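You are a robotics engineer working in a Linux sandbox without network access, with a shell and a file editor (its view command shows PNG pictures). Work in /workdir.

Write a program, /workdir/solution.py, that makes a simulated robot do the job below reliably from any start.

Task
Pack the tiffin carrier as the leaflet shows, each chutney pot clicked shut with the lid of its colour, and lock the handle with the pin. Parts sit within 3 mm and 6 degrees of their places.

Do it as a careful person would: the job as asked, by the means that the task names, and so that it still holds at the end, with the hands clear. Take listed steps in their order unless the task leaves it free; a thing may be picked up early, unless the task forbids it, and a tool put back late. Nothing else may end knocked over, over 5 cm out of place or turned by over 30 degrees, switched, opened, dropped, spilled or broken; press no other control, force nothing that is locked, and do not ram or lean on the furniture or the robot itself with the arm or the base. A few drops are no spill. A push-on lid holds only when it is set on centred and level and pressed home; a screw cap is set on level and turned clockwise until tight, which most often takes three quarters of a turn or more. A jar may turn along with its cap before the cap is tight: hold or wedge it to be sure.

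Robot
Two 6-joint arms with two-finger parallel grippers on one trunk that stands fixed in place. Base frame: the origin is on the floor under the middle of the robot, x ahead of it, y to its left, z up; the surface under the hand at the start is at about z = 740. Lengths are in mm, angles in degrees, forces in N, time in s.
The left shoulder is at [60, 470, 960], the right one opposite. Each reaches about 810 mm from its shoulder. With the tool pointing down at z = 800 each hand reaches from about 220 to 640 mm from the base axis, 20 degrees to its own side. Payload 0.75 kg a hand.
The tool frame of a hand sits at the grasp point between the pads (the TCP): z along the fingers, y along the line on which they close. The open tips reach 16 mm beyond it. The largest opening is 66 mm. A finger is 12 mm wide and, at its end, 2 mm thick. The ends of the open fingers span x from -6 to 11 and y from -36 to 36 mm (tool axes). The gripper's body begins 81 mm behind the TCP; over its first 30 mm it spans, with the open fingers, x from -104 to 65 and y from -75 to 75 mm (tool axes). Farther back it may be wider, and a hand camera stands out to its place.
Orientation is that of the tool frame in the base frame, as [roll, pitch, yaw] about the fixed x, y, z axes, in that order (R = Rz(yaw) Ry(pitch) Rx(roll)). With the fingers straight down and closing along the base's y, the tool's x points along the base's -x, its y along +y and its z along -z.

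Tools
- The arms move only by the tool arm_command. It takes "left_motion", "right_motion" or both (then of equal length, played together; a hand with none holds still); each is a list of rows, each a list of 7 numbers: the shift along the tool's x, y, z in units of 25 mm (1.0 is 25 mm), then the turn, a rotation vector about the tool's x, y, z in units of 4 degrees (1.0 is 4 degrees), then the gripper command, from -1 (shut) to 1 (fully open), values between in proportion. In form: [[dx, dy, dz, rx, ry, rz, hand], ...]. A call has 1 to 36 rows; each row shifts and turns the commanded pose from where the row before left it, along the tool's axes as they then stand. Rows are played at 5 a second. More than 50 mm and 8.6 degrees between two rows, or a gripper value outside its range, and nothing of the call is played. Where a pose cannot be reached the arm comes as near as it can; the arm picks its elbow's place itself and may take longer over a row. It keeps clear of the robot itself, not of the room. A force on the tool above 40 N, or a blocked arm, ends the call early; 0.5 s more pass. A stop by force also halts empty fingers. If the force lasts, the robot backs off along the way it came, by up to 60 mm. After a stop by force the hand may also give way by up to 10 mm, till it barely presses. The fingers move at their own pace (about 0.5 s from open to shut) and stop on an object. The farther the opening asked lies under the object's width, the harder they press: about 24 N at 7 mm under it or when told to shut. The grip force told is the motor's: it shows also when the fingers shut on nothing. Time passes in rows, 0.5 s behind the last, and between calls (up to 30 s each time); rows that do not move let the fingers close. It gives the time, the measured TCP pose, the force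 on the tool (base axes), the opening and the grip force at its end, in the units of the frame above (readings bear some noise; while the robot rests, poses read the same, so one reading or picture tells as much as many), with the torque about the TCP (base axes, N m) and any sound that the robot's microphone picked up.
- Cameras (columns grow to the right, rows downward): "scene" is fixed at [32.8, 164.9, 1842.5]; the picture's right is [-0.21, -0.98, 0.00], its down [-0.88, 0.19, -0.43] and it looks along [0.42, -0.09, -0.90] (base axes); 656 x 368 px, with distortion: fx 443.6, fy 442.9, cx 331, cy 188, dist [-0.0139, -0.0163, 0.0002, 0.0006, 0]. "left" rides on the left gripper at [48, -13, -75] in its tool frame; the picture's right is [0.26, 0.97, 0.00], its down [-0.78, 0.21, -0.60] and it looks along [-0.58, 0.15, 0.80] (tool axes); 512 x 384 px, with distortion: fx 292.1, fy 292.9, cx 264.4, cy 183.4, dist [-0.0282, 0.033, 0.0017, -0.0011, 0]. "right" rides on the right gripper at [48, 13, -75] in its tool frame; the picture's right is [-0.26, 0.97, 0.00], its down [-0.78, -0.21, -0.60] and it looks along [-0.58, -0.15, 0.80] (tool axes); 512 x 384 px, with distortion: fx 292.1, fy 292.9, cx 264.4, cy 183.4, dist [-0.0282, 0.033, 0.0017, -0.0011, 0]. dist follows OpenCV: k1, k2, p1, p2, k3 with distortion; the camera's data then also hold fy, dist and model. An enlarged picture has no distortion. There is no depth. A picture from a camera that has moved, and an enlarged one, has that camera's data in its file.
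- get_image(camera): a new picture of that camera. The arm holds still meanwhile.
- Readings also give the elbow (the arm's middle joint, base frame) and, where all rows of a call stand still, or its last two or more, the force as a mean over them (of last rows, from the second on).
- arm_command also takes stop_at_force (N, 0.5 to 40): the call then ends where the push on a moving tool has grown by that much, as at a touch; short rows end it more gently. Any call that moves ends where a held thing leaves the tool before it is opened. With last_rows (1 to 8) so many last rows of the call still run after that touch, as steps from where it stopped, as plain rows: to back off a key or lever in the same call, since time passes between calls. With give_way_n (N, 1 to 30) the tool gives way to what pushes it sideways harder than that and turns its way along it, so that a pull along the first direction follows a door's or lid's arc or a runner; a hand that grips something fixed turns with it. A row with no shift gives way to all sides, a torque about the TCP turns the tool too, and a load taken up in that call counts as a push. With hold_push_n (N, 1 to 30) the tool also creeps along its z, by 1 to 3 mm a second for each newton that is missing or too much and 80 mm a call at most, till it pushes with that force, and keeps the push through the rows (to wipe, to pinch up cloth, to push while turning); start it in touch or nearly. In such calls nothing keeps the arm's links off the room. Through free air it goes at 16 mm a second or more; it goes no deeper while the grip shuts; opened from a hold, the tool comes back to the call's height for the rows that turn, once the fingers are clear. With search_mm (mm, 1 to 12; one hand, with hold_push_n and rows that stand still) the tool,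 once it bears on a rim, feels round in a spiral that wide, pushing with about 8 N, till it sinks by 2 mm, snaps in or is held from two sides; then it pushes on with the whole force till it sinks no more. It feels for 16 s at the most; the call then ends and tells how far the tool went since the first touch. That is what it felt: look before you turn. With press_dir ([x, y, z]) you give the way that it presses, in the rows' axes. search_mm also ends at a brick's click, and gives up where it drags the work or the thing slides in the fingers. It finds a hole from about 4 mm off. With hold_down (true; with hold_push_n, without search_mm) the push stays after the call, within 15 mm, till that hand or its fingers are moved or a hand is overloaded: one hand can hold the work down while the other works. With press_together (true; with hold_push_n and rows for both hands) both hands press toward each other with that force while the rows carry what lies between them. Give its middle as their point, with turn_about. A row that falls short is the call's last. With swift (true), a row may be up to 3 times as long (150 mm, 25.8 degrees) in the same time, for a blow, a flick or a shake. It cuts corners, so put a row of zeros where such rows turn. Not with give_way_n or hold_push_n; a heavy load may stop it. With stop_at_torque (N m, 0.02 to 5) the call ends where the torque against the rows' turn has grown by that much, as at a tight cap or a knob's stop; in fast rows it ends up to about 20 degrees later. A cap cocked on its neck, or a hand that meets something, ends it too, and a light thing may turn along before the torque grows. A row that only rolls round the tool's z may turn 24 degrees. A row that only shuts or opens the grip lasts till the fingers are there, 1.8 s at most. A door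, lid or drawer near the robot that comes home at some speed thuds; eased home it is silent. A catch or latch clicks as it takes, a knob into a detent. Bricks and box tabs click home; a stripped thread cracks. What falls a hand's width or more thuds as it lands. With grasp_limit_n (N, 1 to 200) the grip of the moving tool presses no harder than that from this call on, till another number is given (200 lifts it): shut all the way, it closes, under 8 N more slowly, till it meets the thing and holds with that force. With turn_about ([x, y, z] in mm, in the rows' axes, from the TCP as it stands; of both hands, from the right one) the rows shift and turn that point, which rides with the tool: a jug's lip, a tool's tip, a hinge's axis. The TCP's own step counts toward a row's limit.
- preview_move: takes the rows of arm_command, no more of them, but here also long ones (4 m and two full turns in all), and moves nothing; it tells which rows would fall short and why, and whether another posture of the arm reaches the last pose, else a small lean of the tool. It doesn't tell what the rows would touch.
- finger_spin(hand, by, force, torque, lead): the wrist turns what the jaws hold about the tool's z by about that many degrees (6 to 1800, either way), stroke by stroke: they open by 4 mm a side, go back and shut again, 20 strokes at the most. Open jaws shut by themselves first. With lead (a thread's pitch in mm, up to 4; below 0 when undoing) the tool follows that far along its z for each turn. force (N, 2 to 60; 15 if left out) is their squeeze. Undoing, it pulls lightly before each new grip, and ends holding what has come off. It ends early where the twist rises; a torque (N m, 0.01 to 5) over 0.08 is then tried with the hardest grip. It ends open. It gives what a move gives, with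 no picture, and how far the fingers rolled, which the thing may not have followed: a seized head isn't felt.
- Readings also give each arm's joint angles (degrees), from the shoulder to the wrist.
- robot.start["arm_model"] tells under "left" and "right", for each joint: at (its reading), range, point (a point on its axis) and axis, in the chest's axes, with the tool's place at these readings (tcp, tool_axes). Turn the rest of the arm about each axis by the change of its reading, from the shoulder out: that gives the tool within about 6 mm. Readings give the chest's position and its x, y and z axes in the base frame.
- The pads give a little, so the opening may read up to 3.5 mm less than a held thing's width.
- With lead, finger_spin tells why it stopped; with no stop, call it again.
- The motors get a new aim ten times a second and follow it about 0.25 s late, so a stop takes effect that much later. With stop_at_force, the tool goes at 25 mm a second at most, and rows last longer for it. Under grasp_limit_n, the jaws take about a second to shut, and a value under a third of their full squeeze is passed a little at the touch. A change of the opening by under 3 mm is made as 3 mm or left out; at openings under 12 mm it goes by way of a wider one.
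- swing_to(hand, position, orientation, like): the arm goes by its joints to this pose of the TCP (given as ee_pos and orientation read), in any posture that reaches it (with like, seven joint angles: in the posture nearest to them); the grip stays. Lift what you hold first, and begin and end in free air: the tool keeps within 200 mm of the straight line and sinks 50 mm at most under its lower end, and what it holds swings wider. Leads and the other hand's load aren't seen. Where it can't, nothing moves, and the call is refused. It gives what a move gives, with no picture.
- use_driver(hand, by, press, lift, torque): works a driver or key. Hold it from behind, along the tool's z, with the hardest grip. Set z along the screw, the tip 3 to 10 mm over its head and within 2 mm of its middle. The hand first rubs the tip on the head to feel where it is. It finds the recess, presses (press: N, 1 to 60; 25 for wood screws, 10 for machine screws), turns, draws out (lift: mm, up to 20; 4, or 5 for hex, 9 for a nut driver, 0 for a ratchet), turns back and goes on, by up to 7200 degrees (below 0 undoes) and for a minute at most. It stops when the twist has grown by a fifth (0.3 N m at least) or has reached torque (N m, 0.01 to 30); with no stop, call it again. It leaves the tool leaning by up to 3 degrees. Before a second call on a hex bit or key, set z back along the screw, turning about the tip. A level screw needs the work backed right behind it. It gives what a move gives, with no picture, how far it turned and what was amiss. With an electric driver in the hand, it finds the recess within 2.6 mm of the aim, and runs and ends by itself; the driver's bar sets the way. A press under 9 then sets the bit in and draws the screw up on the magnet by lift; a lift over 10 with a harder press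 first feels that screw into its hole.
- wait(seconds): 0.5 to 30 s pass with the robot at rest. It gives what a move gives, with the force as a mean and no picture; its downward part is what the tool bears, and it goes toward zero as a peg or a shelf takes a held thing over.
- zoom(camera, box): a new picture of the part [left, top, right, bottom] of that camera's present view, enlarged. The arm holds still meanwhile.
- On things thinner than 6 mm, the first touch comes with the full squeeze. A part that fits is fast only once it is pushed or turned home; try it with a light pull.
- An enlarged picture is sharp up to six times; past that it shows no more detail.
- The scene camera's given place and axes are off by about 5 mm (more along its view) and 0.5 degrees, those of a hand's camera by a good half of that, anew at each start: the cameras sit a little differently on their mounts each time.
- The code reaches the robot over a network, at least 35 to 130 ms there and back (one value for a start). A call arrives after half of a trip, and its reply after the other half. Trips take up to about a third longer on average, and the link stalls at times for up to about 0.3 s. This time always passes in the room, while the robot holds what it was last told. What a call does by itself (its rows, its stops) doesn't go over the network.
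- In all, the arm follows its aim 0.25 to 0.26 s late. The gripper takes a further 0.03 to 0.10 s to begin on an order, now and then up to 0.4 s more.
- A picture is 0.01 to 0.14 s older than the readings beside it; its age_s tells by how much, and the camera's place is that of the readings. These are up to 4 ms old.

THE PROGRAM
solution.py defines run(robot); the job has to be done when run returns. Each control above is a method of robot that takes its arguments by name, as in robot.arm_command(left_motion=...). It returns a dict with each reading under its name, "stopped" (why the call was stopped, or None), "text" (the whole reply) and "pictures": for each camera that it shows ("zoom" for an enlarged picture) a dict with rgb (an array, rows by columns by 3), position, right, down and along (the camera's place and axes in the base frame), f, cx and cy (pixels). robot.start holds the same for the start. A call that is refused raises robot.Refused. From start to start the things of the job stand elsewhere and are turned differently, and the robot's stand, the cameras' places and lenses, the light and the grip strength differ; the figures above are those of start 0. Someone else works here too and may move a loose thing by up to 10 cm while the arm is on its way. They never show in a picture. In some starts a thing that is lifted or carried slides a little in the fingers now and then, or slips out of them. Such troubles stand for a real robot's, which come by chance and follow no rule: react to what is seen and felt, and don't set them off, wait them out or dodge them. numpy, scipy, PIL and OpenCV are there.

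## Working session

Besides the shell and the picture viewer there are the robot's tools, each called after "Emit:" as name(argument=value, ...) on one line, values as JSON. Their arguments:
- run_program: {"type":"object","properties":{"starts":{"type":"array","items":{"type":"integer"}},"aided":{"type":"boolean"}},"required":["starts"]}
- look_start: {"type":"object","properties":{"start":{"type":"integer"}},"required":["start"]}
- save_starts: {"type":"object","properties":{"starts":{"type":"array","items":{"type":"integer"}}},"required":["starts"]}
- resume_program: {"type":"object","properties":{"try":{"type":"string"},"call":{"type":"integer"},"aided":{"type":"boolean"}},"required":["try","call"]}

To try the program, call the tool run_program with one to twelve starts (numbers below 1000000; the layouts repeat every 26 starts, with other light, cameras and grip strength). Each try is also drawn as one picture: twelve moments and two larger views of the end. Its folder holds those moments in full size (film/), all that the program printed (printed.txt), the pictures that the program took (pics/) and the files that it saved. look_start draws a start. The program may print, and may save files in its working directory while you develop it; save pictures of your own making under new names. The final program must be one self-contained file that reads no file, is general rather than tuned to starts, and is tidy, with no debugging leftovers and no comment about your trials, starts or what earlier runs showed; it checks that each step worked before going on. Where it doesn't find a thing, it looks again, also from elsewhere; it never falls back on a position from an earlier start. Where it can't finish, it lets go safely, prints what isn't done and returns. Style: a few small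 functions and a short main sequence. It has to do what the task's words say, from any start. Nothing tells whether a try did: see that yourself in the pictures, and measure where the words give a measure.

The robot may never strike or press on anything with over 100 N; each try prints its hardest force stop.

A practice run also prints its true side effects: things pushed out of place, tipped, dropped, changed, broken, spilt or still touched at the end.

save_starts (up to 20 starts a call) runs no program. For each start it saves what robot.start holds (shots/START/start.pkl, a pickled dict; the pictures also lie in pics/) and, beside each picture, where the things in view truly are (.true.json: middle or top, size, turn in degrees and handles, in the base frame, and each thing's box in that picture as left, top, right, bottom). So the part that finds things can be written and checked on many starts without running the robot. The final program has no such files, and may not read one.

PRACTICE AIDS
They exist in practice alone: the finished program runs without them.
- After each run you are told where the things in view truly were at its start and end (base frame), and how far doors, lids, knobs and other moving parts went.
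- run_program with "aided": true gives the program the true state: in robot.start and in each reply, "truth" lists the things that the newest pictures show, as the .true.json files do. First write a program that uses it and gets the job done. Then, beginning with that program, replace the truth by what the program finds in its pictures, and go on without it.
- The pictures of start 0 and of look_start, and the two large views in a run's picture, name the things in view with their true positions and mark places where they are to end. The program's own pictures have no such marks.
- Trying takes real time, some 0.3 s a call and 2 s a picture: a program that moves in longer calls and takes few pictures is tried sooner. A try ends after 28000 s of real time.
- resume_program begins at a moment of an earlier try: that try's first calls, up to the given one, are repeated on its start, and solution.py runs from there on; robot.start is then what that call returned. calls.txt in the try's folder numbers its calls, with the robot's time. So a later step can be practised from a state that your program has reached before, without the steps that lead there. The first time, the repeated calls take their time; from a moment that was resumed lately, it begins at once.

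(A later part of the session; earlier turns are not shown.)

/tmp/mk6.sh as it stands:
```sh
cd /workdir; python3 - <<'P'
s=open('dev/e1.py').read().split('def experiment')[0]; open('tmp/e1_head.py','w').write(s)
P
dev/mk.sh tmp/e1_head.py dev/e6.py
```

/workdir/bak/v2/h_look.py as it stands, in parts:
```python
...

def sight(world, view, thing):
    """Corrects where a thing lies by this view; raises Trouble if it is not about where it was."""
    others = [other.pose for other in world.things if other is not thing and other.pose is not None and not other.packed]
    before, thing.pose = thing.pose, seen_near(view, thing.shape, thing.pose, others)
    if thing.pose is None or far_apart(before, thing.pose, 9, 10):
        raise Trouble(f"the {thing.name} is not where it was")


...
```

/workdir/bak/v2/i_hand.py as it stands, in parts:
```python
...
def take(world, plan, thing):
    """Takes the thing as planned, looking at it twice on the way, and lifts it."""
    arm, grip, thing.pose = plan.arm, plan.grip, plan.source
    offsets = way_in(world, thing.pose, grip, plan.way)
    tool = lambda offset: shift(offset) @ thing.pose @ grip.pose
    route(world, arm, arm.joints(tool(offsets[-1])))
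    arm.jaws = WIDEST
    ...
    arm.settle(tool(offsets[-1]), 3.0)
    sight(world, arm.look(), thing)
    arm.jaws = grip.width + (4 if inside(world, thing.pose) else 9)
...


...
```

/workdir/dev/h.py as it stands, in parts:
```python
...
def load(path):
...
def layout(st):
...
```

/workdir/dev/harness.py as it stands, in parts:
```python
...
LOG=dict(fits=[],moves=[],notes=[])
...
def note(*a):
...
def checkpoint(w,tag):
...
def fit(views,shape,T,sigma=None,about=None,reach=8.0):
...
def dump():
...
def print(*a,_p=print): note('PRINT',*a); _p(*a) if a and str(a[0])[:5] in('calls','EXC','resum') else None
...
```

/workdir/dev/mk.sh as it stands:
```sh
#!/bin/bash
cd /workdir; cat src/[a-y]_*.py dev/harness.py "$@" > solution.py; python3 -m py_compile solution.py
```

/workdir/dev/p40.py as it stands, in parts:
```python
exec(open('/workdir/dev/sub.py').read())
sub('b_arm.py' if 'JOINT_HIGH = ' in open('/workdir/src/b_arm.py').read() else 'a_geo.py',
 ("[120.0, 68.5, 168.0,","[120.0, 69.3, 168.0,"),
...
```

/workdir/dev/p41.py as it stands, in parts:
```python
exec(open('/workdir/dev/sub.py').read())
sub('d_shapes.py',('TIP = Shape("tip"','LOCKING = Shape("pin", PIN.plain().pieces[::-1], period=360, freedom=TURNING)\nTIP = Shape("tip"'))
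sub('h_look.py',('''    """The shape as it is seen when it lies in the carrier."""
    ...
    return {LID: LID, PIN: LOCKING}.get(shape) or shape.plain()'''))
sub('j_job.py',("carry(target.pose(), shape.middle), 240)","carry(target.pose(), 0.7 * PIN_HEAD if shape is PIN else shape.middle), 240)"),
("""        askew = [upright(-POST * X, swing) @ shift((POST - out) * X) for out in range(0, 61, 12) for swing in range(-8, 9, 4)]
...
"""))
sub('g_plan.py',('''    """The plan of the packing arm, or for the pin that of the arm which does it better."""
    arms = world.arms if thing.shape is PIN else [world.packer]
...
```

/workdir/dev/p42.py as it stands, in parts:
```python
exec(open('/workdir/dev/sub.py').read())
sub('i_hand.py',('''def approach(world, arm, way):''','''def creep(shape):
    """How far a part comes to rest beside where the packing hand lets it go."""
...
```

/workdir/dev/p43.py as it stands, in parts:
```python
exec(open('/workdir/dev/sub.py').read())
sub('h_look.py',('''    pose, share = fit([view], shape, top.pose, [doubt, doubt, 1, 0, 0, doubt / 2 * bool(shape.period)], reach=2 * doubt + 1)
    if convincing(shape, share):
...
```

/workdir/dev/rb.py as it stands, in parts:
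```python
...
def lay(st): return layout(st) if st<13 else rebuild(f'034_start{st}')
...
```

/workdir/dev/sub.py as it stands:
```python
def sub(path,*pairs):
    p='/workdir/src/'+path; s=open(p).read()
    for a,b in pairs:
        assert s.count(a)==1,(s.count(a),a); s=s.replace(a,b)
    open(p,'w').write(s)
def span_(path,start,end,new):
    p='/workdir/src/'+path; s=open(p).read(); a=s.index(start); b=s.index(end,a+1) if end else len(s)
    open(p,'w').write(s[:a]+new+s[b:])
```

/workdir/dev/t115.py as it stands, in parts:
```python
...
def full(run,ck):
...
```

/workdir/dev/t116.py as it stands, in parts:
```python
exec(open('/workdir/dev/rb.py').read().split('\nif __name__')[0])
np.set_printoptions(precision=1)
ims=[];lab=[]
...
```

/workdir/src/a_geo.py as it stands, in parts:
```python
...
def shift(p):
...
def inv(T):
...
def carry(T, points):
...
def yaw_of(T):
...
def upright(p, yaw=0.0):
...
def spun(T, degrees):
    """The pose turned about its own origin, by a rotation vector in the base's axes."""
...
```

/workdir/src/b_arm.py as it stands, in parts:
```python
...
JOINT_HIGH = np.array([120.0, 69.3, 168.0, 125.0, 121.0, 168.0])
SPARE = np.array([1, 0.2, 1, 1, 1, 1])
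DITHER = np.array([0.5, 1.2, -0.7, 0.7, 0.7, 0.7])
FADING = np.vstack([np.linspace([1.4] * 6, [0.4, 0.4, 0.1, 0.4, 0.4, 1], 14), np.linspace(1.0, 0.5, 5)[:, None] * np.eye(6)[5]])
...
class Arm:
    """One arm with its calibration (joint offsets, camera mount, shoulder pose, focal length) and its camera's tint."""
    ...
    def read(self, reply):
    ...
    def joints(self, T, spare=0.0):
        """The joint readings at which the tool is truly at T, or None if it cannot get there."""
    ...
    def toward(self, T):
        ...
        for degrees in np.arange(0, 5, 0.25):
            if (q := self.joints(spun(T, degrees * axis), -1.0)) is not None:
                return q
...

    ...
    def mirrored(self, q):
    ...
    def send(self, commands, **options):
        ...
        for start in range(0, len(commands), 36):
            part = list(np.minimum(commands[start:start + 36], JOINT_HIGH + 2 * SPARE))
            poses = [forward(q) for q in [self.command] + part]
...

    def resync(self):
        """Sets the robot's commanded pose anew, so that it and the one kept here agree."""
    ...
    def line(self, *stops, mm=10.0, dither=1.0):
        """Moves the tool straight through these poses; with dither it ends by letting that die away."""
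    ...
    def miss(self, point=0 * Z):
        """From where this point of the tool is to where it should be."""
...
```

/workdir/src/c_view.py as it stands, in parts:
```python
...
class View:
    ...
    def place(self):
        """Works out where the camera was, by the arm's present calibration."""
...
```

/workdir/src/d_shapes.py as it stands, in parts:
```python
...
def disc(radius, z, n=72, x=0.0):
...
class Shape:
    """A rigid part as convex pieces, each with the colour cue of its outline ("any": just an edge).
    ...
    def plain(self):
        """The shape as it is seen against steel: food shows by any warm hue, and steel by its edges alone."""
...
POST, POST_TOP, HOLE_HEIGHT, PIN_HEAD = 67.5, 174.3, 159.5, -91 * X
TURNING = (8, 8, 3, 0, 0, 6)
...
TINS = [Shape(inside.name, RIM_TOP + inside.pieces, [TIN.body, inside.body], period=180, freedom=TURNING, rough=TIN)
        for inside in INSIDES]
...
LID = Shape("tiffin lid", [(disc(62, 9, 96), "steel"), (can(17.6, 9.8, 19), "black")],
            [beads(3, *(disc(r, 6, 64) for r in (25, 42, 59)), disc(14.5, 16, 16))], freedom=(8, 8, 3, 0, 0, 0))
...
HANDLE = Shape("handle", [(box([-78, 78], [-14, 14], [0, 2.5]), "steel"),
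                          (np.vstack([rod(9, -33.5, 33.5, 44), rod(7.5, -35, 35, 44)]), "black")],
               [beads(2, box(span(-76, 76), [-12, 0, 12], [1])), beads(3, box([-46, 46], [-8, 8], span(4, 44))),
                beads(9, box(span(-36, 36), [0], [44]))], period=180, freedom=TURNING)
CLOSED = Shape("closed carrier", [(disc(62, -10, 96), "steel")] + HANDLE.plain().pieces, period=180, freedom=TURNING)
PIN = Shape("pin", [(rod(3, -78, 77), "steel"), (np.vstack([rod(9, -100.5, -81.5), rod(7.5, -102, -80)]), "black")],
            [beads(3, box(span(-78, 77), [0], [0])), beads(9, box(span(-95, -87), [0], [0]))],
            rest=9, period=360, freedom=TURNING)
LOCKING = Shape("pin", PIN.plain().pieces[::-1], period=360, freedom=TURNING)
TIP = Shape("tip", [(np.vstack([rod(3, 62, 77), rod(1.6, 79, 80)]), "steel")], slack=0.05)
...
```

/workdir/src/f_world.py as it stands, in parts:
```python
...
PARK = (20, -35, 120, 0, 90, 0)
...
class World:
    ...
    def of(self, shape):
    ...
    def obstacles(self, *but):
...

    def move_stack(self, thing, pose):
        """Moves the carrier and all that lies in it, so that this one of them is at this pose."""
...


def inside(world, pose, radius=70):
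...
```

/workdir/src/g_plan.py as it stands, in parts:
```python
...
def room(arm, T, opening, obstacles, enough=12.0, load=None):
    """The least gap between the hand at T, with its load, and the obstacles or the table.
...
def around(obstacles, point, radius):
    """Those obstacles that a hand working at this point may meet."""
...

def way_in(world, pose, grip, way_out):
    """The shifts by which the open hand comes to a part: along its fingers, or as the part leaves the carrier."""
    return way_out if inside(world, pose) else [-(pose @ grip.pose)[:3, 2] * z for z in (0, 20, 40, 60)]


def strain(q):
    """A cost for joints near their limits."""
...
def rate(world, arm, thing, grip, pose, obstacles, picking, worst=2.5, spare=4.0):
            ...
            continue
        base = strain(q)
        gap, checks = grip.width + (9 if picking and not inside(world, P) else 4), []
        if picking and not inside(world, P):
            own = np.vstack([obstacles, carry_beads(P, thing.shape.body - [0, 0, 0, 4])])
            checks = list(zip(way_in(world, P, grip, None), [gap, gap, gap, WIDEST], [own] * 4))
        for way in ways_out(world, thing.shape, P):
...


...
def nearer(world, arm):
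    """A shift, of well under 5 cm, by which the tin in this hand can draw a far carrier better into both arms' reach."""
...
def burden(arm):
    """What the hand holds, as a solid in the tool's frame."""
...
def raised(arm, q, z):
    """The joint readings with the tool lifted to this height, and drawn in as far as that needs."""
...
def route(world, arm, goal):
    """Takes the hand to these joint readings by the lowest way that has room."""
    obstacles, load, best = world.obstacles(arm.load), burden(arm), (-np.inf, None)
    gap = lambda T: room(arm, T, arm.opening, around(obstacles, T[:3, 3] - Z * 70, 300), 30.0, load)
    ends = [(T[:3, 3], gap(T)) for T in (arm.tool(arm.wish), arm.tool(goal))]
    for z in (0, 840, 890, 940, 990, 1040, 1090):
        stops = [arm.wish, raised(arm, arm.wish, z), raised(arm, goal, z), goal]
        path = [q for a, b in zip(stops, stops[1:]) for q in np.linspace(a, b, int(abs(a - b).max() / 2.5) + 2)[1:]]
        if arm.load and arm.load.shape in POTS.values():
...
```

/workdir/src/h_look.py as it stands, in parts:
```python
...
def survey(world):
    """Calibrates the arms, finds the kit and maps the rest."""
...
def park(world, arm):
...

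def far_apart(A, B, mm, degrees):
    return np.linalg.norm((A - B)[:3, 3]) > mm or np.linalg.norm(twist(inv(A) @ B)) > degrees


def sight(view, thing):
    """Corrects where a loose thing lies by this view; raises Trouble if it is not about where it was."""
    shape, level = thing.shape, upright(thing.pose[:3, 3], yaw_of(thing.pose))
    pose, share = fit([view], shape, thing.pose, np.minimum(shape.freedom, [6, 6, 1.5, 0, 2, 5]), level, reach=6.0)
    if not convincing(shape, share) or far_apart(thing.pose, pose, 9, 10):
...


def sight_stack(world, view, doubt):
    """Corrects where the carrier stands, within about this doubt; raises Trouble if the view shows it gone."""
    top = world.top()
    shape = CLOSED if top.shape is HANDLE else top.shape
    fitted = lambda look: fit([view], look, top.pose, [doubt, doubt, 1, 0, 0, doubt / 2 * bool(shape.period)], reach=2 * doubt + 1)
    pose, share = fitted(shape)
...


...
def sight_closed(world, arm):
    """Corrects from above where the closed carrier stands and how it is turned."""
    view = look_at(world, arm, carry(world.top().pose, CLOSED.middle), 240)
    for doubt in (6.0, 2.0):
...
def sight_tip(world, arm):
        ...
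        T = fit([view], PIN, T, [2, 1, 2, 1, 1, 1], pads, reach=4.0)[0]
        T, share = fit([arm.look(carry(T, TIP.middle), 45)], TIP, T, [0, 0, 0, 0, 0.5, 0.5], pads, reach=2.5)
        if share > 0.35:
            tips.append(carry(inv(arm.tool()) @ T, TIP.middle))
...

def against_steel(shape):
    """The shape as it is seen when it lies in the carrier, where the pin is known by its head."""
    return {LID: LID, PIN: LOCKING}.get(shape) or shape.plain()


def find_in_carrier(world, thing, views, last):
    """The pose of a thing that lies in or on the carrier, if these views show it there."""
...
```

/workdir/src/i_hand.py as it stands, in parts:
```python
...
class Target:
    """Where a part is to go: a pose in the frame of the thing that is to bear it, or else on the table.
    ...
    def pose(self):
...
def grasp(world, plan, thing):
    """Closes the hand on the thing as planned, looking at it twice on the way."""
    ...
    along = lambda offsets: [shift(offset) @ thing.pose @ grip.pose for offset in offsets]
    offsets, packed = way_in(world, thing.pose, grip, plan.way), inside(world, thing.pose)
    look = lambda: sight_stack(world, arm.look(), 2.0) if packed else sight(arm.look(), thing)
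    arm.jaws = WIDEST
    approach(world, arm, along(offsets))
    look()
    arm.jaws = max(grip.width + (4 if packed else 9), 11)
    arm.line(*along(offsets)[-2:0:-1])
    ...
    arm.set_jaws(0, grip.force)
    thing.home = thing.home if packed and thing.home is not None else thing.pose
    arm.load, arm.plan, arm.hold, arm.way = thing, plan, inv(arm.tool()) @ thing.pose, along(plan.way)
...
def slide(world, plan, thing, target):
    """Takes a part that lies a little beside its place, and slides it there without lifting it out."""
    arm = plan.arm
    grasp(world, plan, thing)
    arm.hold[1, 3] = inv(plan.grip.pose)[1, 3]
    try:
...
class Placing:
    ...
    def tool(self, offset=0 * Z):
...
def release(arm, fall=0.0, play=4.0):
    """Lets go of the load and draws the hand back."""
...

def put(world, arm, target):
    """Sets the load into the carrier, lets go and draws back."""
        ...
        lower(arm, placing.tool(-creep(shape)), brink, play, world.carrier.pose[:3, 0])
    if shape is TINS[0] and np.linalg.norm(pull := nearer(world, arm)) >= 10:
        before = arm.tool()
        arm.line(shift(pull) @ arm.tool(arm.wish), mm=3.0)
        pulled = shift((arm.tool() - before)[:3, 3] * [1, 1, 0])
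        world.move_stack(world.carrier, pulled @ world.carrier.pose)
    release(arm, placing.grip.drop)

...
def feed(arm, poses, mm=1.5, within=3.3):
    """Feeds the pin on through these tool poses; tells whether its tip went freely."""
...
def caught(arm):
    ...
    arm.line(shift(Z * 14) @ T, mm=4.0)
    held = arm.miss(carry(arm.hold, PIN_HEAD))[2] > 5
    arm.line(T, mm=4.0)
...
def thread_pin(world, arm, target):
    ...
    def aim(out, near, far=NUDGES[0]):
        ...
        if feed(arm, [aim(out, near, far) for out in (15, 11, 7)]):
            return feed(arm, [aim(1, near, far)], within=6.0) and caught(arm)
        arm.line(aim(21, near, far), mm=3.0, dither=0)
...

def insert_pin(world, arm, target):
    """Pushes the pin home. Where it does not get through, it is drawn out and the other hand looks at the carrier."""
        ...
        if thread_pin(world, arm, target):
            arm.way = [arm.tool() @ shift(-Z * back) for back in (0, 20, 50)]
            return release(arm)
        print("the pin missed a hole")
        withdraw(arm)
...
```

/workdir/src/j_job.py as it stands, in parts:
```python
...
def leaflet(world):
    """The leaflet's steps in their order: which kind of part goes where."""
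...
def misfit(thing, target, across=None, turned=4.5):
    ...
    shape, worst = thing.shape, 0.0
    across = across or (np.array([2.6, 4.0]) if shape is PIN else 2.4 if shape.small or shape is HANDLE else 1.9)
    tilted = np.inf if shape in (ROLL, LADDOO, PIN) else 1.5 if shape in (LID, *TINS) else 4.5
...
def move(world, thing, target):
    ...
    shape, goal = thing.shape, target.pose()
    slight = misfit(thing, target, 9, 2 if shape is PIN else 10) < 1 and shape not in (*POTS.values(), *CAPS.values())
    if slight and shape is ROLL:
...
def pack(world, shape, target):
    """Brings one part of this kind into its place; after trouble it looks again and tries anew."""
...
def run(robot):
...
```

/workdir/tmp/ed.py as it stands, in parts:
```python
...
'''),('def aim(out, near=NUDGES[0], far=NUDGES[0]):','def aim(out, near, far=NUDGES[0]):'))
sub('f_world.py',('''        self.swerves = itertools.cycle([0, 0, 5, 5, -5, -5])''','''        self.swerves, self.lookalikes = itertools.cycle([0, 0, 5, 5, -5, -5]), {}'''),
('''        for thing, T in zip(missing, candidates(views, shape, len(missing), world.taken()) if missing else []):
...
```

View /workdir/tmp/a.png

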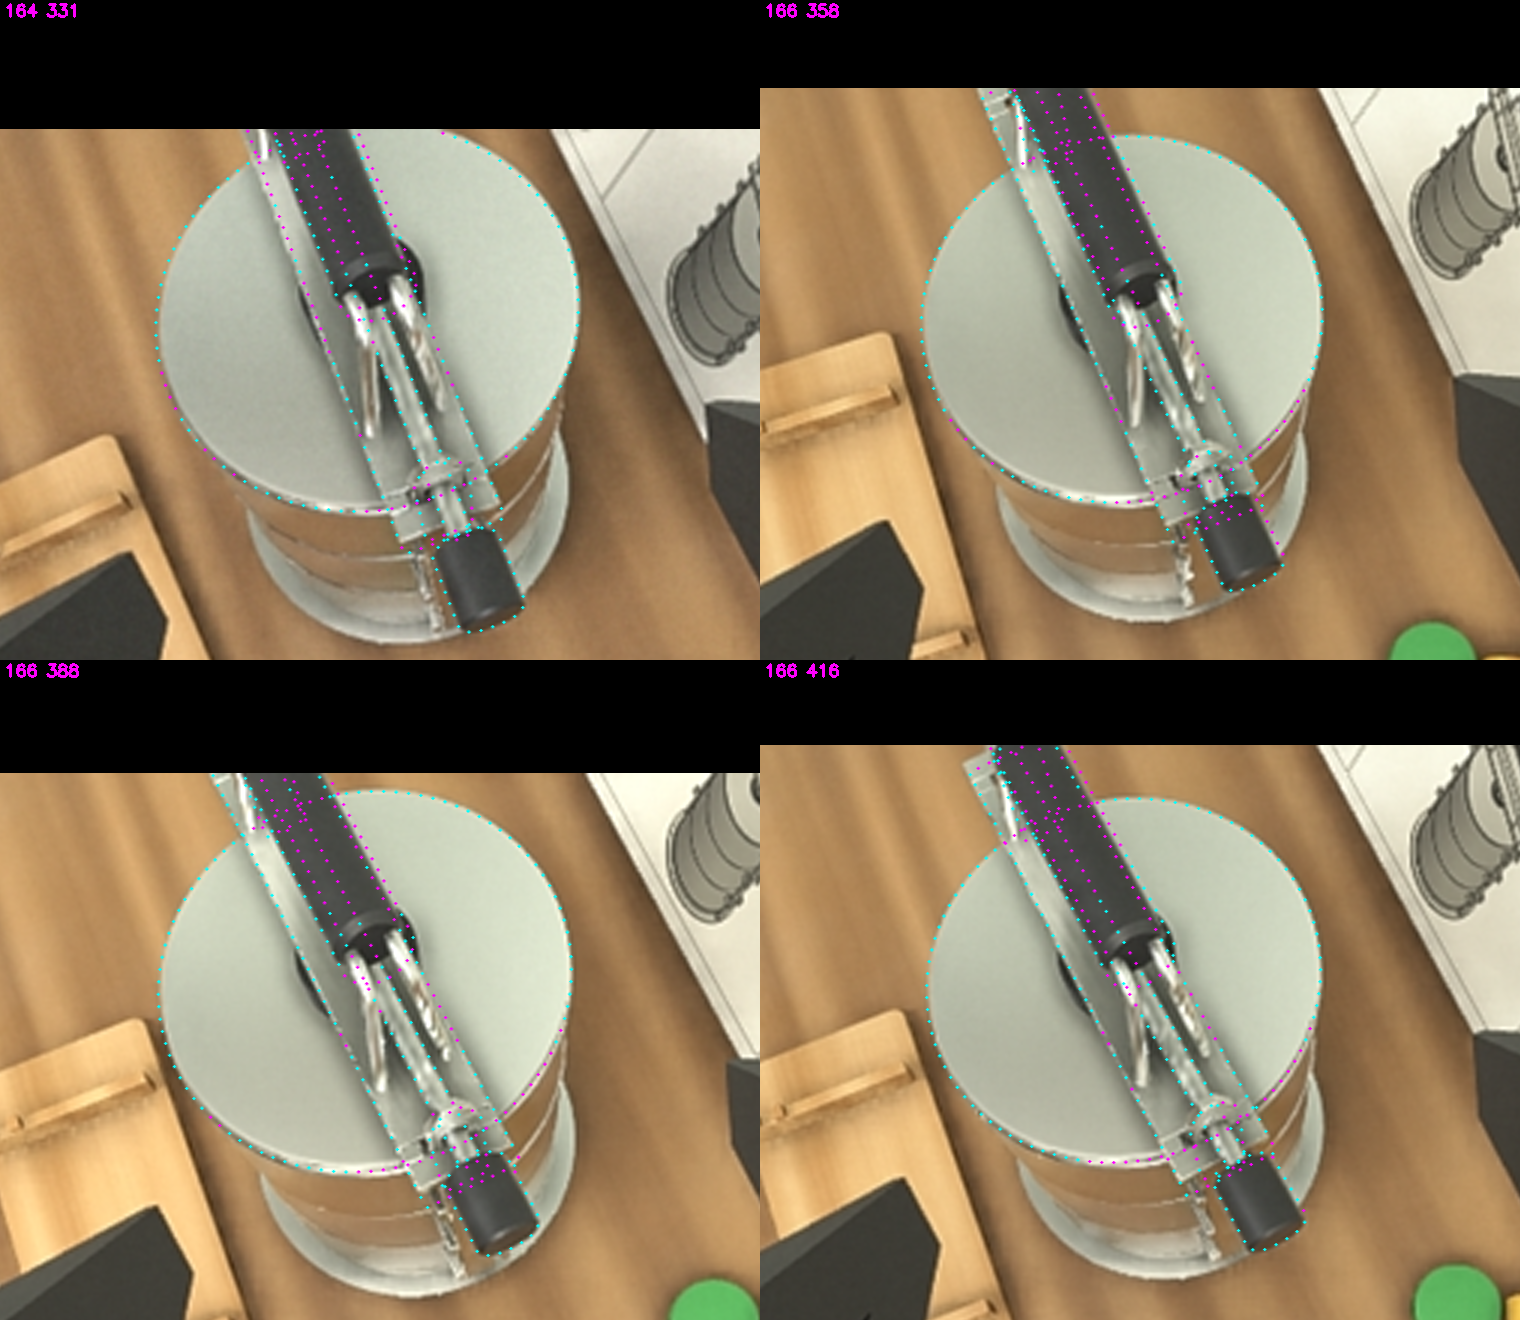

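```bash
cd /workdir; cat dev/t115.py; python3 dev/t115.py 2>&1 | tail -30; cat dev/mock.py
```

```text
exec(open('/workdir/dev/h.py').read())
np.set_printoptions(precision=1,suppress=True,linewidth=200)
def full(run,ck):
    w=loadck(run,ck); s=pickle.load(open(f'/workdir/runs/{run}/ck_{ck:04d}.pkl','rb'))
    for a,d in zip(w.arms,s['arms']):
        a.__dict__.update(d); a.load=None if d['load'] is None else w.things[d['load']]; a.q=a.wish.copy(); a.opening=16.6
        if d['plan']: a.plan=Plan.__new__(Plan); a.plan.__dict__.update(d['plan']); a.plan.arm=a; a.plan.grip=Grip.__new__(Grip); a.plan.grip.__dict__.update(d['plan']['grip'])
    return w
if __name__=='__main__':
    w=full('035_start174',952); a=w.helper; M={m['n']:m for m in pickle.load(open('/workdir/runs/035_start174/log.pkl','rb'))['moves']}
    for n0,n1 in ((950,953),(956,959),(959,962),(962,965),(965,969)):
        a.wish=M[n0]['wish']; P=[]; a.travel=lambda *p: P.extend(p); route(w,a,M[n1]['wish']); O=w.obstacles(a.load)
        g=[room(a,a.tool(q),16,O,60,burden(a)) for q in P]; k=int(np.argmin(g))
        print(n1,len(P),'min',round(g[k],1),k,'tip',carry(a.tool(P[k])@a.hold,TIP.middle),'lowest tip',min(carry(a.tool(q)@a.hold,TIP.middle)[2] for q in P).round(),'ends',round(g[0]),round(g[-1]))
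    w=full('035_start178',int(sorted(glob.glob('/workdir/runs/035_start178/ck_03*'))[0][-8:-4])); a=w.helper
    goal=w.carrier.pose@shift(Z*HOLE_HEIGHT); g=copy.copy(a.plan.grip); g.pose=inv(a.hold)
    for sp in (4,0,-2):
        r,P,way=rate(w,a,a.load,g,goal,around(w.obstacles(a.load),goal[:3,3],350),False,4.0,sp)
        if P is not None: print(sp,r,twist(inv(goal)@P),[a.joints(shift(o)@P@g.pose,-20) for o in way])
953 28 min 30.6 27 tip [ 420.5 -116.8  800.4] lowest tip 800.0 ends 50 31
959 32 min 30.7 31 tip [392.4 212.9 805.9] lowest tip 806.0 ends 60 31
962 31 min 32.4 0 tip [390.5 209.8 826.4] lowest tip 807.0 ends 32 44
965 57 min 29.6 56 tip [401.5 253.  801.4] lowest tip 801.0 ends 60 30
969 69 min 0.1 19 tip [486.9 104.9 953.7] lowest tip 808.0 ends 46 24
4 0.35664804348604706 [-60.   0.  -0.] [array([ 58.4,  66.6,  29.9, -51.3,  36.4, -13.1]), array([ 57.3,  57.8,  47.5, -62.9,  31. ,   0.2]), array([ 54.5,  46.4,  70.1, -84.4,  25.7,  23.2]), array([  48.7,   33.8,   94.6, -118.2,   23.7,   56.3])]
0 0.2646087242174745 [-65.   0.  -0.] [array([ 59. ,  66. ,  33.8, -63.8,  34.7,  -3.3]), array([ 57.9,  58.1,  49.8, -76.2,  31.3,  10.9]), array([ 55.2,  47.1,  71.7, -97.9,  28.6,  34.1]), array([  49.5,   34.9,   96. , -126.6,   29.4,   62.6])]
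-2 0.2646087242174745 [-65.   0.  -0.] [array([ 59. ,  66. ,  33.8, -63.8,  34.7,  -3.3]), array([ 57.9,  58.1,  49.8, -76.2,  31.3,  10.9]), array([ 55.2,  47.1,  71.7, -97.9,  28.6,  34.1]), array([  49.5,   34.9,   96. , -126.6,   29.4,   62.6])]
# smoke test: ideal arms, blind fits; argv: layout, chance of trouble
exec(open('/workdir/dev/h.py').read())
st,chance=int(sys.argv[1]),float(sys.argv[2]); rng=np.random.default_rng(int(sys.argv[3]) if len(sys.argv)>3 else 0)
class Fake:
    class Refused(Exception): pass
    def __init__(s):
        s.start=pickle.load(open('/workdir/shots/0/start.pkl','rb')); s.r={k:v for k,v in s.start.items() if k!='pictures'}; s.T={}; s.n=0; s.rows=0
    def put(s,h,T):
        a=W.arms[h=='right']; s.T[h]=T; q=inverse(T)
        assert np.isfinite(q).all()
        M=forward(q+sag(q)); s.r[h+'_ee_pos']=M[:3,3]+a.shoulder; s.r[h+'_orientation']=Rotation.from_matrix(M[:3,:3]).as_euler('xyz',degrees=True); s.r['stopped']=None; s.n+=1
        s.r['text']='heard: snap' if sys._getframe(3).f_code.co_name=='press' else ''
        return dict(s.r)
    def swing_to(s,hand,position,like,orientation):
        T=shift(position-W.arms[hand=='right'].shoulder); T[:3,:3]=Rotation.from_euler('xyz',orientation,degrees=True).as_matrix(); return s.put(hand,T)
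    def arm_command(s,left_motion=None,right_motion=None,**o):
        h='left' if left_motion else 'right'; T=s.T[h]; rows=left_motion or right_motion; assert len(rows)<=36; s.rows+=len(rows)+2.5
        for r in np.array(rows):
            if np.linalg.norm(r[:3])*25>50 or np.linalg.norm(r[3:6])*4>8.6: print('REFUSED',r); raise s.Refused('row')
            T=T@shift(r[:3]*25)@turn(r[3:6]*4)
        s.r[h+'_opening']=max((r[6]+1)*33,30); out=s.put(h,T)
        if W.arms[h=='right'].load and rng.random()<chance/3: out['stopped']='slip'
        return out
    def zoom(s,camera,box): s.n+=1; return dict(pictures=dict(zoom=dict(rgb=np.zeros((384,512,3),np.uint8),f=292.,cx=256,cy=192)))
R=Fake(); W0=layout(st); _World=World
def World(r):
    global W; W=_World(r); return W
def survey(w):
    restore(w,state(W0))
    for a in w.arms: a.resync(); a.travel(a.mirrored(PARK))
_fit=fit
def fit(views,shape,T,*a,**k):
    _fit(views[:1],shape,T,*a,**k) if rng.random()<0.1 else 0
    return T,(0.0 if rng.random()<chance else 1.0)
LAST={}; _fa=find_again
def find_again(w,th): LAST[th]=th.pose if th.pose is not None else LAST[th]; _fa(w,th)
def identify(w,views):
    for t,p in LAST.items():
        if t.pose is None: t.pose=upright([*p[:2,3],TABLE+t.shape.rest],yaw_of(p)) if not inside(w,p) else t.home
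def find_fallen(views,shape): t=W.of(shape)[0]; return t.home if t.home is not None else LAST[t]
likeness=lambda c,cue,_l=likeness: _l(c,cue) if c.ndim>2 or len(c)!=104 else (np.arange(104)>50)*1.0
t=time.time(); run(R); print(R.n,'calls',R.rows/5,'s',time.time()-t)
```

```bash
cd /workdir; mkdir -p bak/src_035; cp src/*.py bak/src_035/; cat > tmp/ed1.py <<'P'
exec(open('/workdir/dev/sub.py').read())
sub('b_arm.py',
 ("SPARE = np.array([1, 0.2, 1, 1, 1, 1])\n","SPARE, LEEWAY = np.array([1, 0.2, 1, 1, 1, 1]), np.array([8, 1, 1, 8, 3, 5])\n"),
 ("self.joints(spun(T, degrees * axis), -1.0)","self.joints(spun(T, degrees * axis), -LEEWAY)"),
 ("JOINT_HIGH + 2 * SPARE))","JOINT_HIGH + (LEEWAY + 1) * SPARE))"))
sub('d_shapes.py',
 ('CLOSED = Shape("closed carrier", [(disc(62, -10, 96), "steel")] + HANDLE.plain().pieces, period=180, freedom=TURNING)\n',''))
sub('f_world.py',
 ('''    def move_stack(self, thing, pose):''','''    def outside(self):
        """The shape by which the stack is known from above: its top's, with the lid as it lies if that is the handle."""
        top = self.top()
        if top.shape is not HANDLE:
            return top.shape
        rim = carry(inv(top.pose) @ self.of(LID)[0].pose, LID.pieces[0][0])
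        return Shape("closed carrier", [(rim, "steel")] + HANDLE.plain().pieces, period=180, freedom=TURNING)

    def move_stack(self, thing, pose):'''))
sub('g_plan.py',
 ('''def way_in(world, pose, grip, way_out):
    """The shifts by which the open hand comes to a part: along its fingers, or as the part leaves the carrier."""
    return way_out if inside(world, pose) else [-(pose @ grip.pose)[:3, 2] * z for z in (0, 20, 40, 60)]
''','''def hemmed(world, shape, pose):
    """Whether a part lies so deep in the carrier that the hand has to come by the way that the part leaves."""
    return inside(world, pose) and shape is not PIN


def way_in(pose, grip):
    """The shifts by which the open hand comes, along its fingers, to a part that lies free."""
    return [-(pose @ grip.pose)[:3, 2] * z for z in (0, 20, 40, 60)]
'''),
 ('''        base = strain(q)
        gap, checks = grip.width + (9 if picking and not inside(world, P) else 4), []
        if picking and not inside(world, P):
''','''        base, gap, checks = strain(q), grip.width + 4, []
        if picking and not hemmed(world, thing.shape, P):
            gap = grip.width + 9
'''),
 ("way_in(world, P, grip, None)","way_in(P, grip)"),
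 ('''    """Takes the hand to these joint readings by the lowest way that has room."""''','''    """Takes the hand to these joint readings by the lowest way that has room, if need be through its parking place."""'''),
 ('''    for z in (0, 840, 890, 940, 990, 1040, 1090):
        stops = [arm.wish, raised(arm, arm.wish, z), raised(arm, goal, z), goal]
''','''    for via, z in itertools.product(([], [arm.mirrored(PARK)]), (0, 840, 890, 940, 990, 1040, 1090)):
        stops = [arm.wish, raised(arm, arm.wish, z), *via, raised(arm, goal, z), goal]
'''))
sub('h_look.py',
 ('''def sight(view, thing):
    """Corrects where a loose thing lies by this view; raises Trouble if it is not about where it was."""
    shape, level = thing.shape, upright(thing.pose[:3, 3], yaw_of(thing.pose))
''','''def sight(world, view, thing):
    """Corrects where a thing that lies free is by this view; raises Trouble if it is not about where it was."""
    shape = against_steel(thing.shape) if inside(world, thing.pose) else thing.shape
    level = upright(thing.pose[:3, 3], yaw_of(thing.pose))
'''),
 ('''    top = world.top()
    shape = CLOSED if top.shape is HANDLE else top.shape
''','''    top, shape = world.top(), world.outside()
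'''),
 ("carry(world.top().pose, CLOSED.middle)","carry(world.top().pose, HANDLE.middle)"),
 ('''    top = world.top()
    whole = CLOSED if top.shape is HANDLE else top.shape
''','''    top, whole = world.top(), world.outside()
'''),
 ('''        T, share = fit([arm.look(carry(T, TIP.middle), 45)], TIP, T, [0, 0, 0, 0, 0.5, 0.5], pads, reach=2.5)
''','''        close = arm.look(carry(T, TIP.middle), 45)
        close.clear.fill(1)
        T, share = fit([close], TIP, T, [0, 0, 0, 0, 0.5, 0.5], pads, reach=2.5)
'''),
 ('''def against_steel(shape):
    """The shape as it is seen when it lies in the carrier, where the pin is known by its head."""
    return {LID: LID, PIN: LOCKING}.get(shape) or shape.plain()


''',''),
 ('''def far_apart(A, B''','''def against_steel(shape):
    """The shape as it is seen when it lies in the carrier, where the pin is known by its head."""
    return {LID: LID, PIN: LOCKING}.get(shape) or shape.plain()


def far_apart(A, B'''))
sub('i_hand.py',
 ('''    offsets, packed = way_in(world, thing.pose, grip, plan.way), inside(world, thing.pose)
    look = lambda: sight_stack(world, arm.look(), 2.0) if packed else sight(arm.look(), thing)
''','''    deep = hemmed(world, thing.shape, thing.pose)
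    offsets = plan.way if deep else way_in(thing.pose, grip)
    look = lambda: sight_stack(world, arm.look(), 2.0) if deep else sight(world, arm.look(), thing)
'''),
 ("(4 if packed else 9), 11)","(4 if deep else 9), 11)"),
 ("thing.home if packed and thing.home is not None","thing.home if inside(world, thing.pose) and thing.home is not None"),
 ('''    arm = plan.arm
    grasp(world, plan, thing)
    arm.hold[1, 3]''','''    arm, pull = plan.arm, (target.pose() - thing.pose)[:3, 3]
    grasp(world, plan, thing)
    if thing.shape is PIN:
        return leave_pin(arm, shift(pull) @ thing.pose)
    arm.hold[1, 3]'''),
 ('''    if shape is TINS[0] and np.linalg.norm(pull := nearer(world, arm)) >= 10:
        before = arm.tool()
        arm.line(shift(pull) @ arm.tool(arm.wish), mm=3.0)
        pulled = shift((arm.tool() - before)[:3, 3] * [1, 1, 0])
        world.move_stack(world.carrier, pulled @ world.carrier.pose)
''','''    if shape is TINS[0] and np.linalg.norm(pull := nearer(world, arm)) >= 10:
        draw_carrier(world, arm, pull)
'''),
 ('''def put(world, arm, target):''','''def draw_carrier(world, arm, pull):
    """Draws the carrier over the table by the tin that has just been set into it, and eases the arm again."""
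    flat = lambda T: upright(T[:3, 3] * [1, 1, 0], yaw_of(T))
    before, goal = flat(arm.tool() @ arm.hold), shift(pull) @ arm.tool(arm.wish)
    arm.line(goal, mm=3.0)
    arm.line(shift(0.7 * arm.miss(arm.hold[:3, 3]) * [1, 1, 0]) @ goal, mm=3.0)
    arm.line(arm.tool(), mm=3.0)
    world.move_stack(world.carrier, flat(arm.tool() @ arm.hold) @ inv(before) @ world.carrier.pose)


def put(world, arm, target):'''),
 ("PIN_HEAD))[2] > 5","PIN_HEAD))[2] > 8"),
 ("feed(arm, [aim(1, near, far)], within=6.0)","feed(arm, [aim(2, near, far)], within=6.0)"),
 ('''def insert_pin(world, arm, target):''','''def leave_pin(arm, goal):
    """Slides the pin along its axis till it is at the goal, and lets go of it."""
    try:
        for _ in range(4):
            short = (PIN_HEAD - carry(inv(goal) @ arm.tool() @ arm.hold, PIN_HEAD))[0]
            if abs(short) > 0.6:
                arm.line(shift(0.8 * short * goal[:3, 0]) @ arm.tool(arm.wish), mm=1.5)
    finally:
        arm.way = [arm.tool() @ shift(-Z * back) for back in (0, 20, 50)]
        release(arm, play=9.0)


def insert_pin(world, arm, target):'''),
 ('''            arm.way = [arm.tool() @ shift(-Z * back) for back in (0, 20, 50)]
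            return release(arm)
''','''            return leave_pin(arm, target.pose())
'''))
sub('j_job.py',
 ("np.array([2.6, 4.0]) if shape is PIN","np.array([2.2, 5.0]) if shape is PIN"),
 ("9, 2 if shape is PIN else 10)","9, 3 if shape is PIN else 10)"),
 ("sight(arm.look(), thing)","sight(world, arm.look(), thing)"))
P
python3 tmp/ed1.py; grep -n "CLOSED\|way_in\|[^_]sight(" src/*.py dev/e1.py dev/harness.py | cut -c1-160; python3 dev/t115.py | head -5
```

```text
src/g_plan.py:120:def way_in(pose, grip):
src/g_plan.py:143:            checks = list(zip(way_in(P, grip), [gap, gap, gap, WIDEST], [own] * 4))
src/h_look.py:70:def sight(world, view, thing):
src/i_hand.py:50:    offsets = plan.way if deep else way_in(thing.pose, grip)
src/i_hand.py:51:    look = lambda: sight_stack(world, arm.look(), 2.0) if deep else sight(world, arm.look(), thing)
src/j_job.py:96:        sight(world, arm.look(), thing)
953 28 min 30.6 27 tip [ 420.5 -116.8  800.4] lowest tip 800.0 ends 50 31
959 32 min 30.7 31 tip [392.4 212.9 805.9] lowest tip 806.0 ends 60 31
962 31 min 32.4 0 tip [390.5 209.8 826.4] lowest tip 807.0 ends 32 44
965 57 min 29.6 56 tip [401.5 253.  801.4] lowest tip 801.0 ends 60 30
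969 69 min 0.1 19 tip [486.9 104.9 953.7] lowest tip 808.0 ends 46 24
```

```bash
cd /workdir; cat > dev/t117.py <<'P'
use_=open('/workdir/dev/t115.py').read().split("\nif __name__")[0]; exec(use_)
w=full('035_start174',952); a=w.helper; M={m['n']:m for m in pickle.load(open('/workdir/runs/035_start174/log.pkl','rb'))['moves']}
a.wish=M[965]['wish']; goal=M[969]['wish']; print(a.wish,goal,w.carrier.pose[:3,3],a.tool(a.wish)[:3,3],a.tool(goal)[:3,3])
O=w.obstacles(a.load)
for via,z in itertools.product(([],[a.mirrored(PARK)]),(0,840,940,1040,1090,1140)):
    stops=[a.wish,raised(a,a.wish,z),*via,raised(a,goal,z),goal]
    path=[q for p,b in zip(stops,stops[1:]) for q in np.linspace(p,b,int(abs(p-b).max()/2.5)+2)[1:]]
    g=[room(a,a.tool(q),16,O,60,burden(a)) for q in path]; k=int(np.argmin(g))
    print(len(via),z,len(path),k,round(g[k],1),a.tool(path[k])[:3,3],carry(a.tool(path[k])@a.hold,TIP.middle),stops[1],stops[-2])
P
python3 dev/t117.py
```

```text
[63.7 61.5 37.8 29.1 60.2 27.6] [ 10.3  43.3  81.4  88.4  45.8 131. ] [484.7 138.6 745.5] [277.5 154.  835.2] [ 631.4 -221.   889.3]
0 0 44 23 -33.4 [498.7  -1.6 866.8] [516.1 -51.4 713.3] [63.7 61.5 37.8 29.1 60.2 27.6] [ 10.3  43.3  81.4  88.4  45.8 131. ]
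0 840 44 23 -31.1 [498.5  -1.4 869.1] [516.  -50.8 715.6] [63.7 61.2 37.6 28.9 60.8 27.9] [ 10.3  43.3  81.4  88.4  45.8 131. ]
0 940 52 13 -6.8 [356.7  94.1 939.2] [490.1 116.4 849.5] [63.4 50.  40.1 27.2 68.5 32.2] [ 10.3  38.   80.3  82.6  46.2 139.6]
0 1040 69 19 0.1 [ 351.9   82.3 1040.9] [486.9 104.9 953.7] [63.1 47.3 25.9 25.6 83.7 39.9] [ 10.3  30.6  73.   70.4  49.4 158.4]
0 1090 76 75 24.1 [ 631.4 -221.   889.3] [ 513.7 -144.2  808.2] [62.5 35.  38.6 25.9 83.6 39.2] [  9.7  24.5  73.2  66.3  52.  165. ]
0 1140 79 78 24.1 [ 631.4 -221.   889.3] [ 513.7 -144.2  808.2] [62.1 34.9 28.5 26.  92.8 43.5] [  7.7  11.7  82.9  64.7  55.1 167.6]
1 0 94 5 -8.1 [375.7  72.3 898.7] [510.5 157.9 869.7] [63.7 61.5 37.8 29.1 60.2 27.6] [ 10.3  43.3  81.4  88.4  45.8 131. ]
1 840 94 5 -7.3 [375.5  72.  902.8] [510.4 157.4 873.8] [63.7 61.2 37.6 28.9 60.8 27.9] [ 10.3  43.3  81.4  88.4  45.8 131. ]
1 940 99 8 -0.2 [355.6  56.6 981.1] [490.4 142.  952. ] [63.4 50.  40.1 27.2 68.5 32.2] [ 10.3  38.   80.3  82.6  46.2 139.6]
1 1040 123 122 24.1 [ 631.4 -221.   889.3] [ 513.7 -144.2  808.2] [63.1 47.3 25.9 25.6 83.7 39.9] [ 10.3  30.6  73.   70.4  49.4 158.4]
1 1090 125 124 24.1 [ 631.4 -221.   889.3] [ 513.7 -144.2  808.2] [62.5 35.  38.6 25.9 83.6 39.2] [  9.7  24.5  73.2  66.3  52.  165. ]
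1 1140 134 133 24.1 [ 631.4 -221.   889.3] [ 513.7 -144.2  808.2] [62.1 34.9 28.5 26.  92.8 43.5] [  7.7  11.7  82.9  64.7  55.1 167.6]
```

```bash
cd /workdir; cat > tmp/ed2.py <<'P'
exec(open('/workdir/dev/sub.py').read())
sub('g_plan.py',
 ("by the lowest way that has room, if need be through its parking place.","by the lowest way that has room."),
 ('''    for via, z in itertools.product(([], [arm.mirrored(PARK)]), (0, 840, 890, 940, 990, 1040, 1090)):
        stops = [arm.wish, raised(arm, arm.wish, z), *via, raised(arm, goal, z), goal]
''','''    for z in (0, *range(840, 1150, 50)):
        stops = [arm.wish, raised(arm, arm.wish, z), raised(arm, goal, z), goal]
'''),
 ('''    gap = lambda T: room(arm, T, arm.opening, around(obstacles, T[:3, 3] - Z * 70, 300), 30.0, load)
''','''    lowest = lambda T: T[:3, 3] + Z * (min(0, (load.corners @ T[2, :3]).min() if load else 0) - 70)
    gap = lambda T: room(arm, T, arm.opening, around(obstacles, lowest(T), 300), 30.0, load)
'''))
s=open('/workdir/dev/mock.py').read()
s=s.replace("t=time.time(); run(R)","""caught=lambda arm: True
_travel=Arm.travel
def travel(self,*stops,**k):
    f=sys._getframe(1)
    if f.f_code.co_name=='route' and f.f_locals['best'][0]<=-3: print('TIGHT ROUTE',round(f.f_locals['best'][0],1),self.name,self.load and self.load.name,[round(g) for _,g in f.f_locals['ends']],sys._getframe(2).f_code.co_name,sys._getframe(3).f_code.co_name)
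    _travel(self,*stops,**k)
Arm.travel=travel
t=time.time(); run(R)""").replace("W0=layout(st)","W0=lay(st)").replace("exec(open('/workdir/dev/h.py').read())","exec(open('/workdir/dev/rb.py').read().split('\\nif __name__')[0])")
open('/workdir/dev/mock.py','w').write(s)
P
python3 tmp/ed2.py; python3 dev/t115.py | head -5; (python3 dev/mock.py 18 0 > tmp/m1.txt 2>&1 &  python3 dev/mock.py 8 0.05 > tmp/m2.txt 2>&1; wait); tail -n 20 tmp/m1.txt tmp/m2.txt
```

```text
953 28 min 30.6 27 tip [ 420.5 -116.8  800.4] lowest tip 800.0 ends 50 31
959 32 min 30.7 31 tip [392.4 212.9 805.9] lowest tip 806.0 ends 60 31
962 31 min 32.4 0 tip [390.5 209.8 826.4] lowest tip 807.0 ends 32 44
965 57 min 29.6 56 tip [401.5 253.  801.4] lowest tip 801.0 ends 60 30
969 76 min 24.1 75 tip [ 513.7 -144.2  808.2] lowest tip 808.0 ends 47 24
==> tmp/m1.txt <==
TIGHT ROUTE -7.1 left cheela roll [9, 30] approach __init__
TIGHT ROUTE -7.0 right cheela roll [24, 30] approach __init__
The carrier is packed and its handle is locked.
783 calls 2103.1 s 115.93437957763672

==> tmp/m2.txt <==
numpy/_core/_methods.py:136: RuntimeWarning: invalid value encountered in divide
  ret = um.true_divide(
the ribbed tin is not where it was
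the left arm stopped: slip
the left arm stopped: slip
TIGHT ROUTE -4.1 left green lid [12, 15] approach __init__
the left arm stopped: slip
the left arm stopped: slip
the red lid is not where it was
the left arm stopped: slip
the laddoo is not where it was
the laddoo is not to be seen in its place
the left arm stopped: slip
the left arm stopped: slip
the left arm stopped: slip
the left arm stopped: slip
the carrier is not where it was
the pin is not where it was
The carrier is packed and its handle is locked.
1294 calls 3083.6 s 140.22149014472961
```

```bash
cd /workdir; cat dev/e1.py; python3 - <<'P'
import json,glob
f=sorted(glob.glob('/workdir/shots/0/pics/*scene*.true.json'))[0]; d=json.load(open(f)); d=d if isinstance(d,list) else d.get('things',d)
for t in d:
    if any(k in t['name'] for k in('pin','carrier','handle')): print(t)
P
```

```text
_plan_for=plan_for
def plan_for(w,th,target):
    p=_plan_for(w,th,target)
    if p.grip is None: note('PLAN none',th.name); return p
    G=p.grip.pose
    note('PLAN',th.name,p.arm.name,p.risk,f'l{np.degrees(np.arcsin(-G[2,0])):.0f} t{np.degrees(np.arcsin(G[2,1])):.0f} d{p.grip.drop:.0f}',th.pose[:3,3],'->',p.target[:3,3]); return p
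_press=Arm.press
def press(self,n):
    T=self.tool(); _press(self,n); note('  press',n,self.snapped,(self.tool()-T)[:3,3])
Arm.press=press
_lower=lower
def lower(arm,T,brink,play,along):
    n=ROBOT.n
    try: _lower(arm,T,brink,play,along)
    finally: note('  lower calls',ROBOT.n-n,(arm.tool()-T)[:3,3])
_thread_pin=thread_pin
def thread_pin(w,arm,tg):
    n=len(LOG['moves']); k=_thread_pin(w,arm,tg); F=inv(upright(0*Z,yaw_of(w.carrier.pose)))
    note('  thread_pin',k,'yaw',yaw_of(w.carrier.pose),[carry(F,m['miss']).round(1).tolist() for m in LOG['moves'][n:][-9:]]); return k
_sight_seat=sight_seat
def sight_seat(w,arm,th): o=_sight_seat(w,arm,th); note('  seat',*o); return o
_coax=coax
def coax(w,a,th,tg): note('COAX',th.name,(inv(tg.pose())@th.pose)[:3,3]); _coax(w,a,th,tg)
_slide=slide
def slide(w,p,th,tg): note('SLIDE',th.name,(inv(tg.pose())@th.pose)[:3,3]); _slide(w,p,th,tg)
_nearer=nearer
def nearer(w,a): d=_nearer(w,a); note('  nearer',d); return d
_take=take
def take(w,plan,th): _take(w,plan,th); plan.arm.resync(); checkpoint(w,'holding '+th.name)
_find_again=find_again
def find_again(w,th):
    _find_again(w,th); note('FOUND',th.name,None if th.pose is None else th.pose[:3,3],[(t['centre'],t['tilt']) for t in ROBOT.last.get('truth') or [] if tname(th) in t['name']])
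def tname(th): return {'green pot':'green chutney pot','red pot':'red chutney pot','green lid':'green','red lid':'red','three-well tin':'three well'}.get(th.name,th.name)
_inspect=inspect
def inspect(w,arm,th,tg):
    n=len(LOG['fits'])
    try: _inspect(w,arm,th,tg)
    finally:
        T=ROBOT.last.get('truth') or []; C=[t for t in T if t['name']=='tiffin carrier']; tr=[]
        for t in T if C else []:
            d=carry(inv(upright([*C[0]['centre'][:2],740],C[0]['yaw']%180)),t['centre'])
            if np.linalg.norm(d-carry(inv(w.carrier.pose)@tg.pose(),th.shape.middle))<(90 if th.shape is PIN else 15) and tname(th) in t['name']: tr.append((d.round().tolist(),(t['yaw']-C[0]['yaw']+90)%180-90 if th.shape.period else '',t['tilt']))
        for f in [f for f in LOG['fits'][n:] if f['name']==th.name and th.pose is not None][:1]:
            off=inv(tg.pose())@th.pose; note('SEEN',th.name,off[:3,3],twist(off),f['share'],'misfit',misfit(th,tg),'in carrier',(inv(w.carrier.pose)@th.pose)[:2,3],tr)
def experiment(w,tag):
    if not tag: survey(w); checkpoint(w,'survey'); note('MISSING',[t.name for t in w.things if t.pose is None])
    WATCH[0]=True; done=sum(t.packed for t in w.things)-1
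    for k,(shape,tg) in enumerate(leaflet(w)):
        if k<done: continue
        for a in w.arms:
            if a.load:
                th=a.load; (insert_pin if shape is PIN else put)(w,a,tg); th.pose=tg.pose(); finish(w,a,th,tg); break
        if sum(t.packed for t in w.things)-1<=k: pack(w,shape,tg)
        w.packer.resync(); checkpoint(w,shape.name); dump()
    for a in w.arms: park(w,a)
    note('DONE',ROBOT.last.get('time_s'))
{'name': 'tiffin carrier', 'centre': [545.0, 80.0, 827.0], 'size': [144.0, 144.0, 174.0], 'yaw': -90.0, 'tilt': 0, 'foot_top_z': [740.0, 914.0], 'box': [297, 152, 353, 206]}
{'name': 'carrying handle', 'centre': [410.0, 59.0, 786.0], 'size': [156.0, 28.0, 53.0], 'yaw': -90.0, 'tilt': 0, 'foot_top_z': [760.0, 813.0], 'box': [314, 218, 375, 241]}
```

```bash
cd /workdir; cat > dev/e7.py <<'P'
_caught=caught
def caught(arm):
    T=arm.tool(); n=len(LOG['moves']); k=_caught(arm)
    note('  CAUGHT',k,[m['miss'].round(1).tolist() for m in LOG['moves'][n-1:]]); return k
def true_pin(w,tag):
    T=ROBOT.get_image(camera='scene').get('truth') or []
    C=[t for t in T if t['name']=='tiffin carrier']
    if C:
        F=inv(upright([*C[0]['centre'][:2],740],yaw_of(w.carrier.pose)))
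        note('TRUE',tag,C[0]['centre'],C[0]['yaw'],'believed',w.carrier.pose[:2,3],yaw_of(w.carrier.pose),[(t['name'],carry(F,t['centre']).round(1).tolist(),t['yaw']) for t in T if 'pin' in t['name'] and 'stand' not in t['name']])
_inspect2=inspect
def inspect(w,arm,th,tg):
    if th.shape is TINS[0]: true_pin(w,'before')
    _inspect2(w,arm,th,tg)
    if th.shape in (PIN,TINS[0]): true_pin(w,th.name)
_leave_pin=leave_pin
def leave_pin(arm,goal):
    n=len(LOG['moves']); s=lambda: (carry(inv(goal)@arm.tool()@arm.hold,PIN_HEAD)-PIN_HEAD).round(1); a=s()
    _set=arm.set_jaws
    def sj(*x): note('  LEAVE from',a,'to',s(),'lines',len(LOG['moves'])-n); del arm.set_jaws; _set(*x)
    arm.set_jaws=sj; _leave_pin(arm,goal)
_draw=draw_carrier
def draw_carrier(w,arm,pull):
    C=w.carrier.pose; n=len(LOG['moves']); _draw(w,arm,pull); note('  DRAWN',pull,(w.carrier.pose-C)[:2,3],yaw_of(w.carrier.pose)-yaw_of(C),[m['miss'].round(1).tolist() for m in LOG['moves'][n:]])
def experiment(w,tag):
    if not tag: survey(w); checkpoint(w,'survey'); true_pin(w,'survey')
    WATCH[0]=True
    for shape,tg in leaflet(w):
        if shape in (*TINS,LID,HANDLE,PIN) and not w.of(shape)[0].packed:
            pack(w,shape,tg); w.packer.resync(); checkpoint(w,shape.name); dump()
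    pin=w.of(PIN)[0]
    for x in (-5,0):
        pin.packed,pin.corrections=False,0; note('TRIAL',x); pack(w,PIN,Target(shift([x,0,HOLE_HEIGHT]),w.carrier)); dump()
    for a in w.arms: park(w,a)
    note('DONE',ROBOT.last.get('time_s'))
P
sed 's/e6/e7/' /tmp/mk6.sh > dev/mk7.sh; bash dev/mk7.sh
```

```text
(no output)
```

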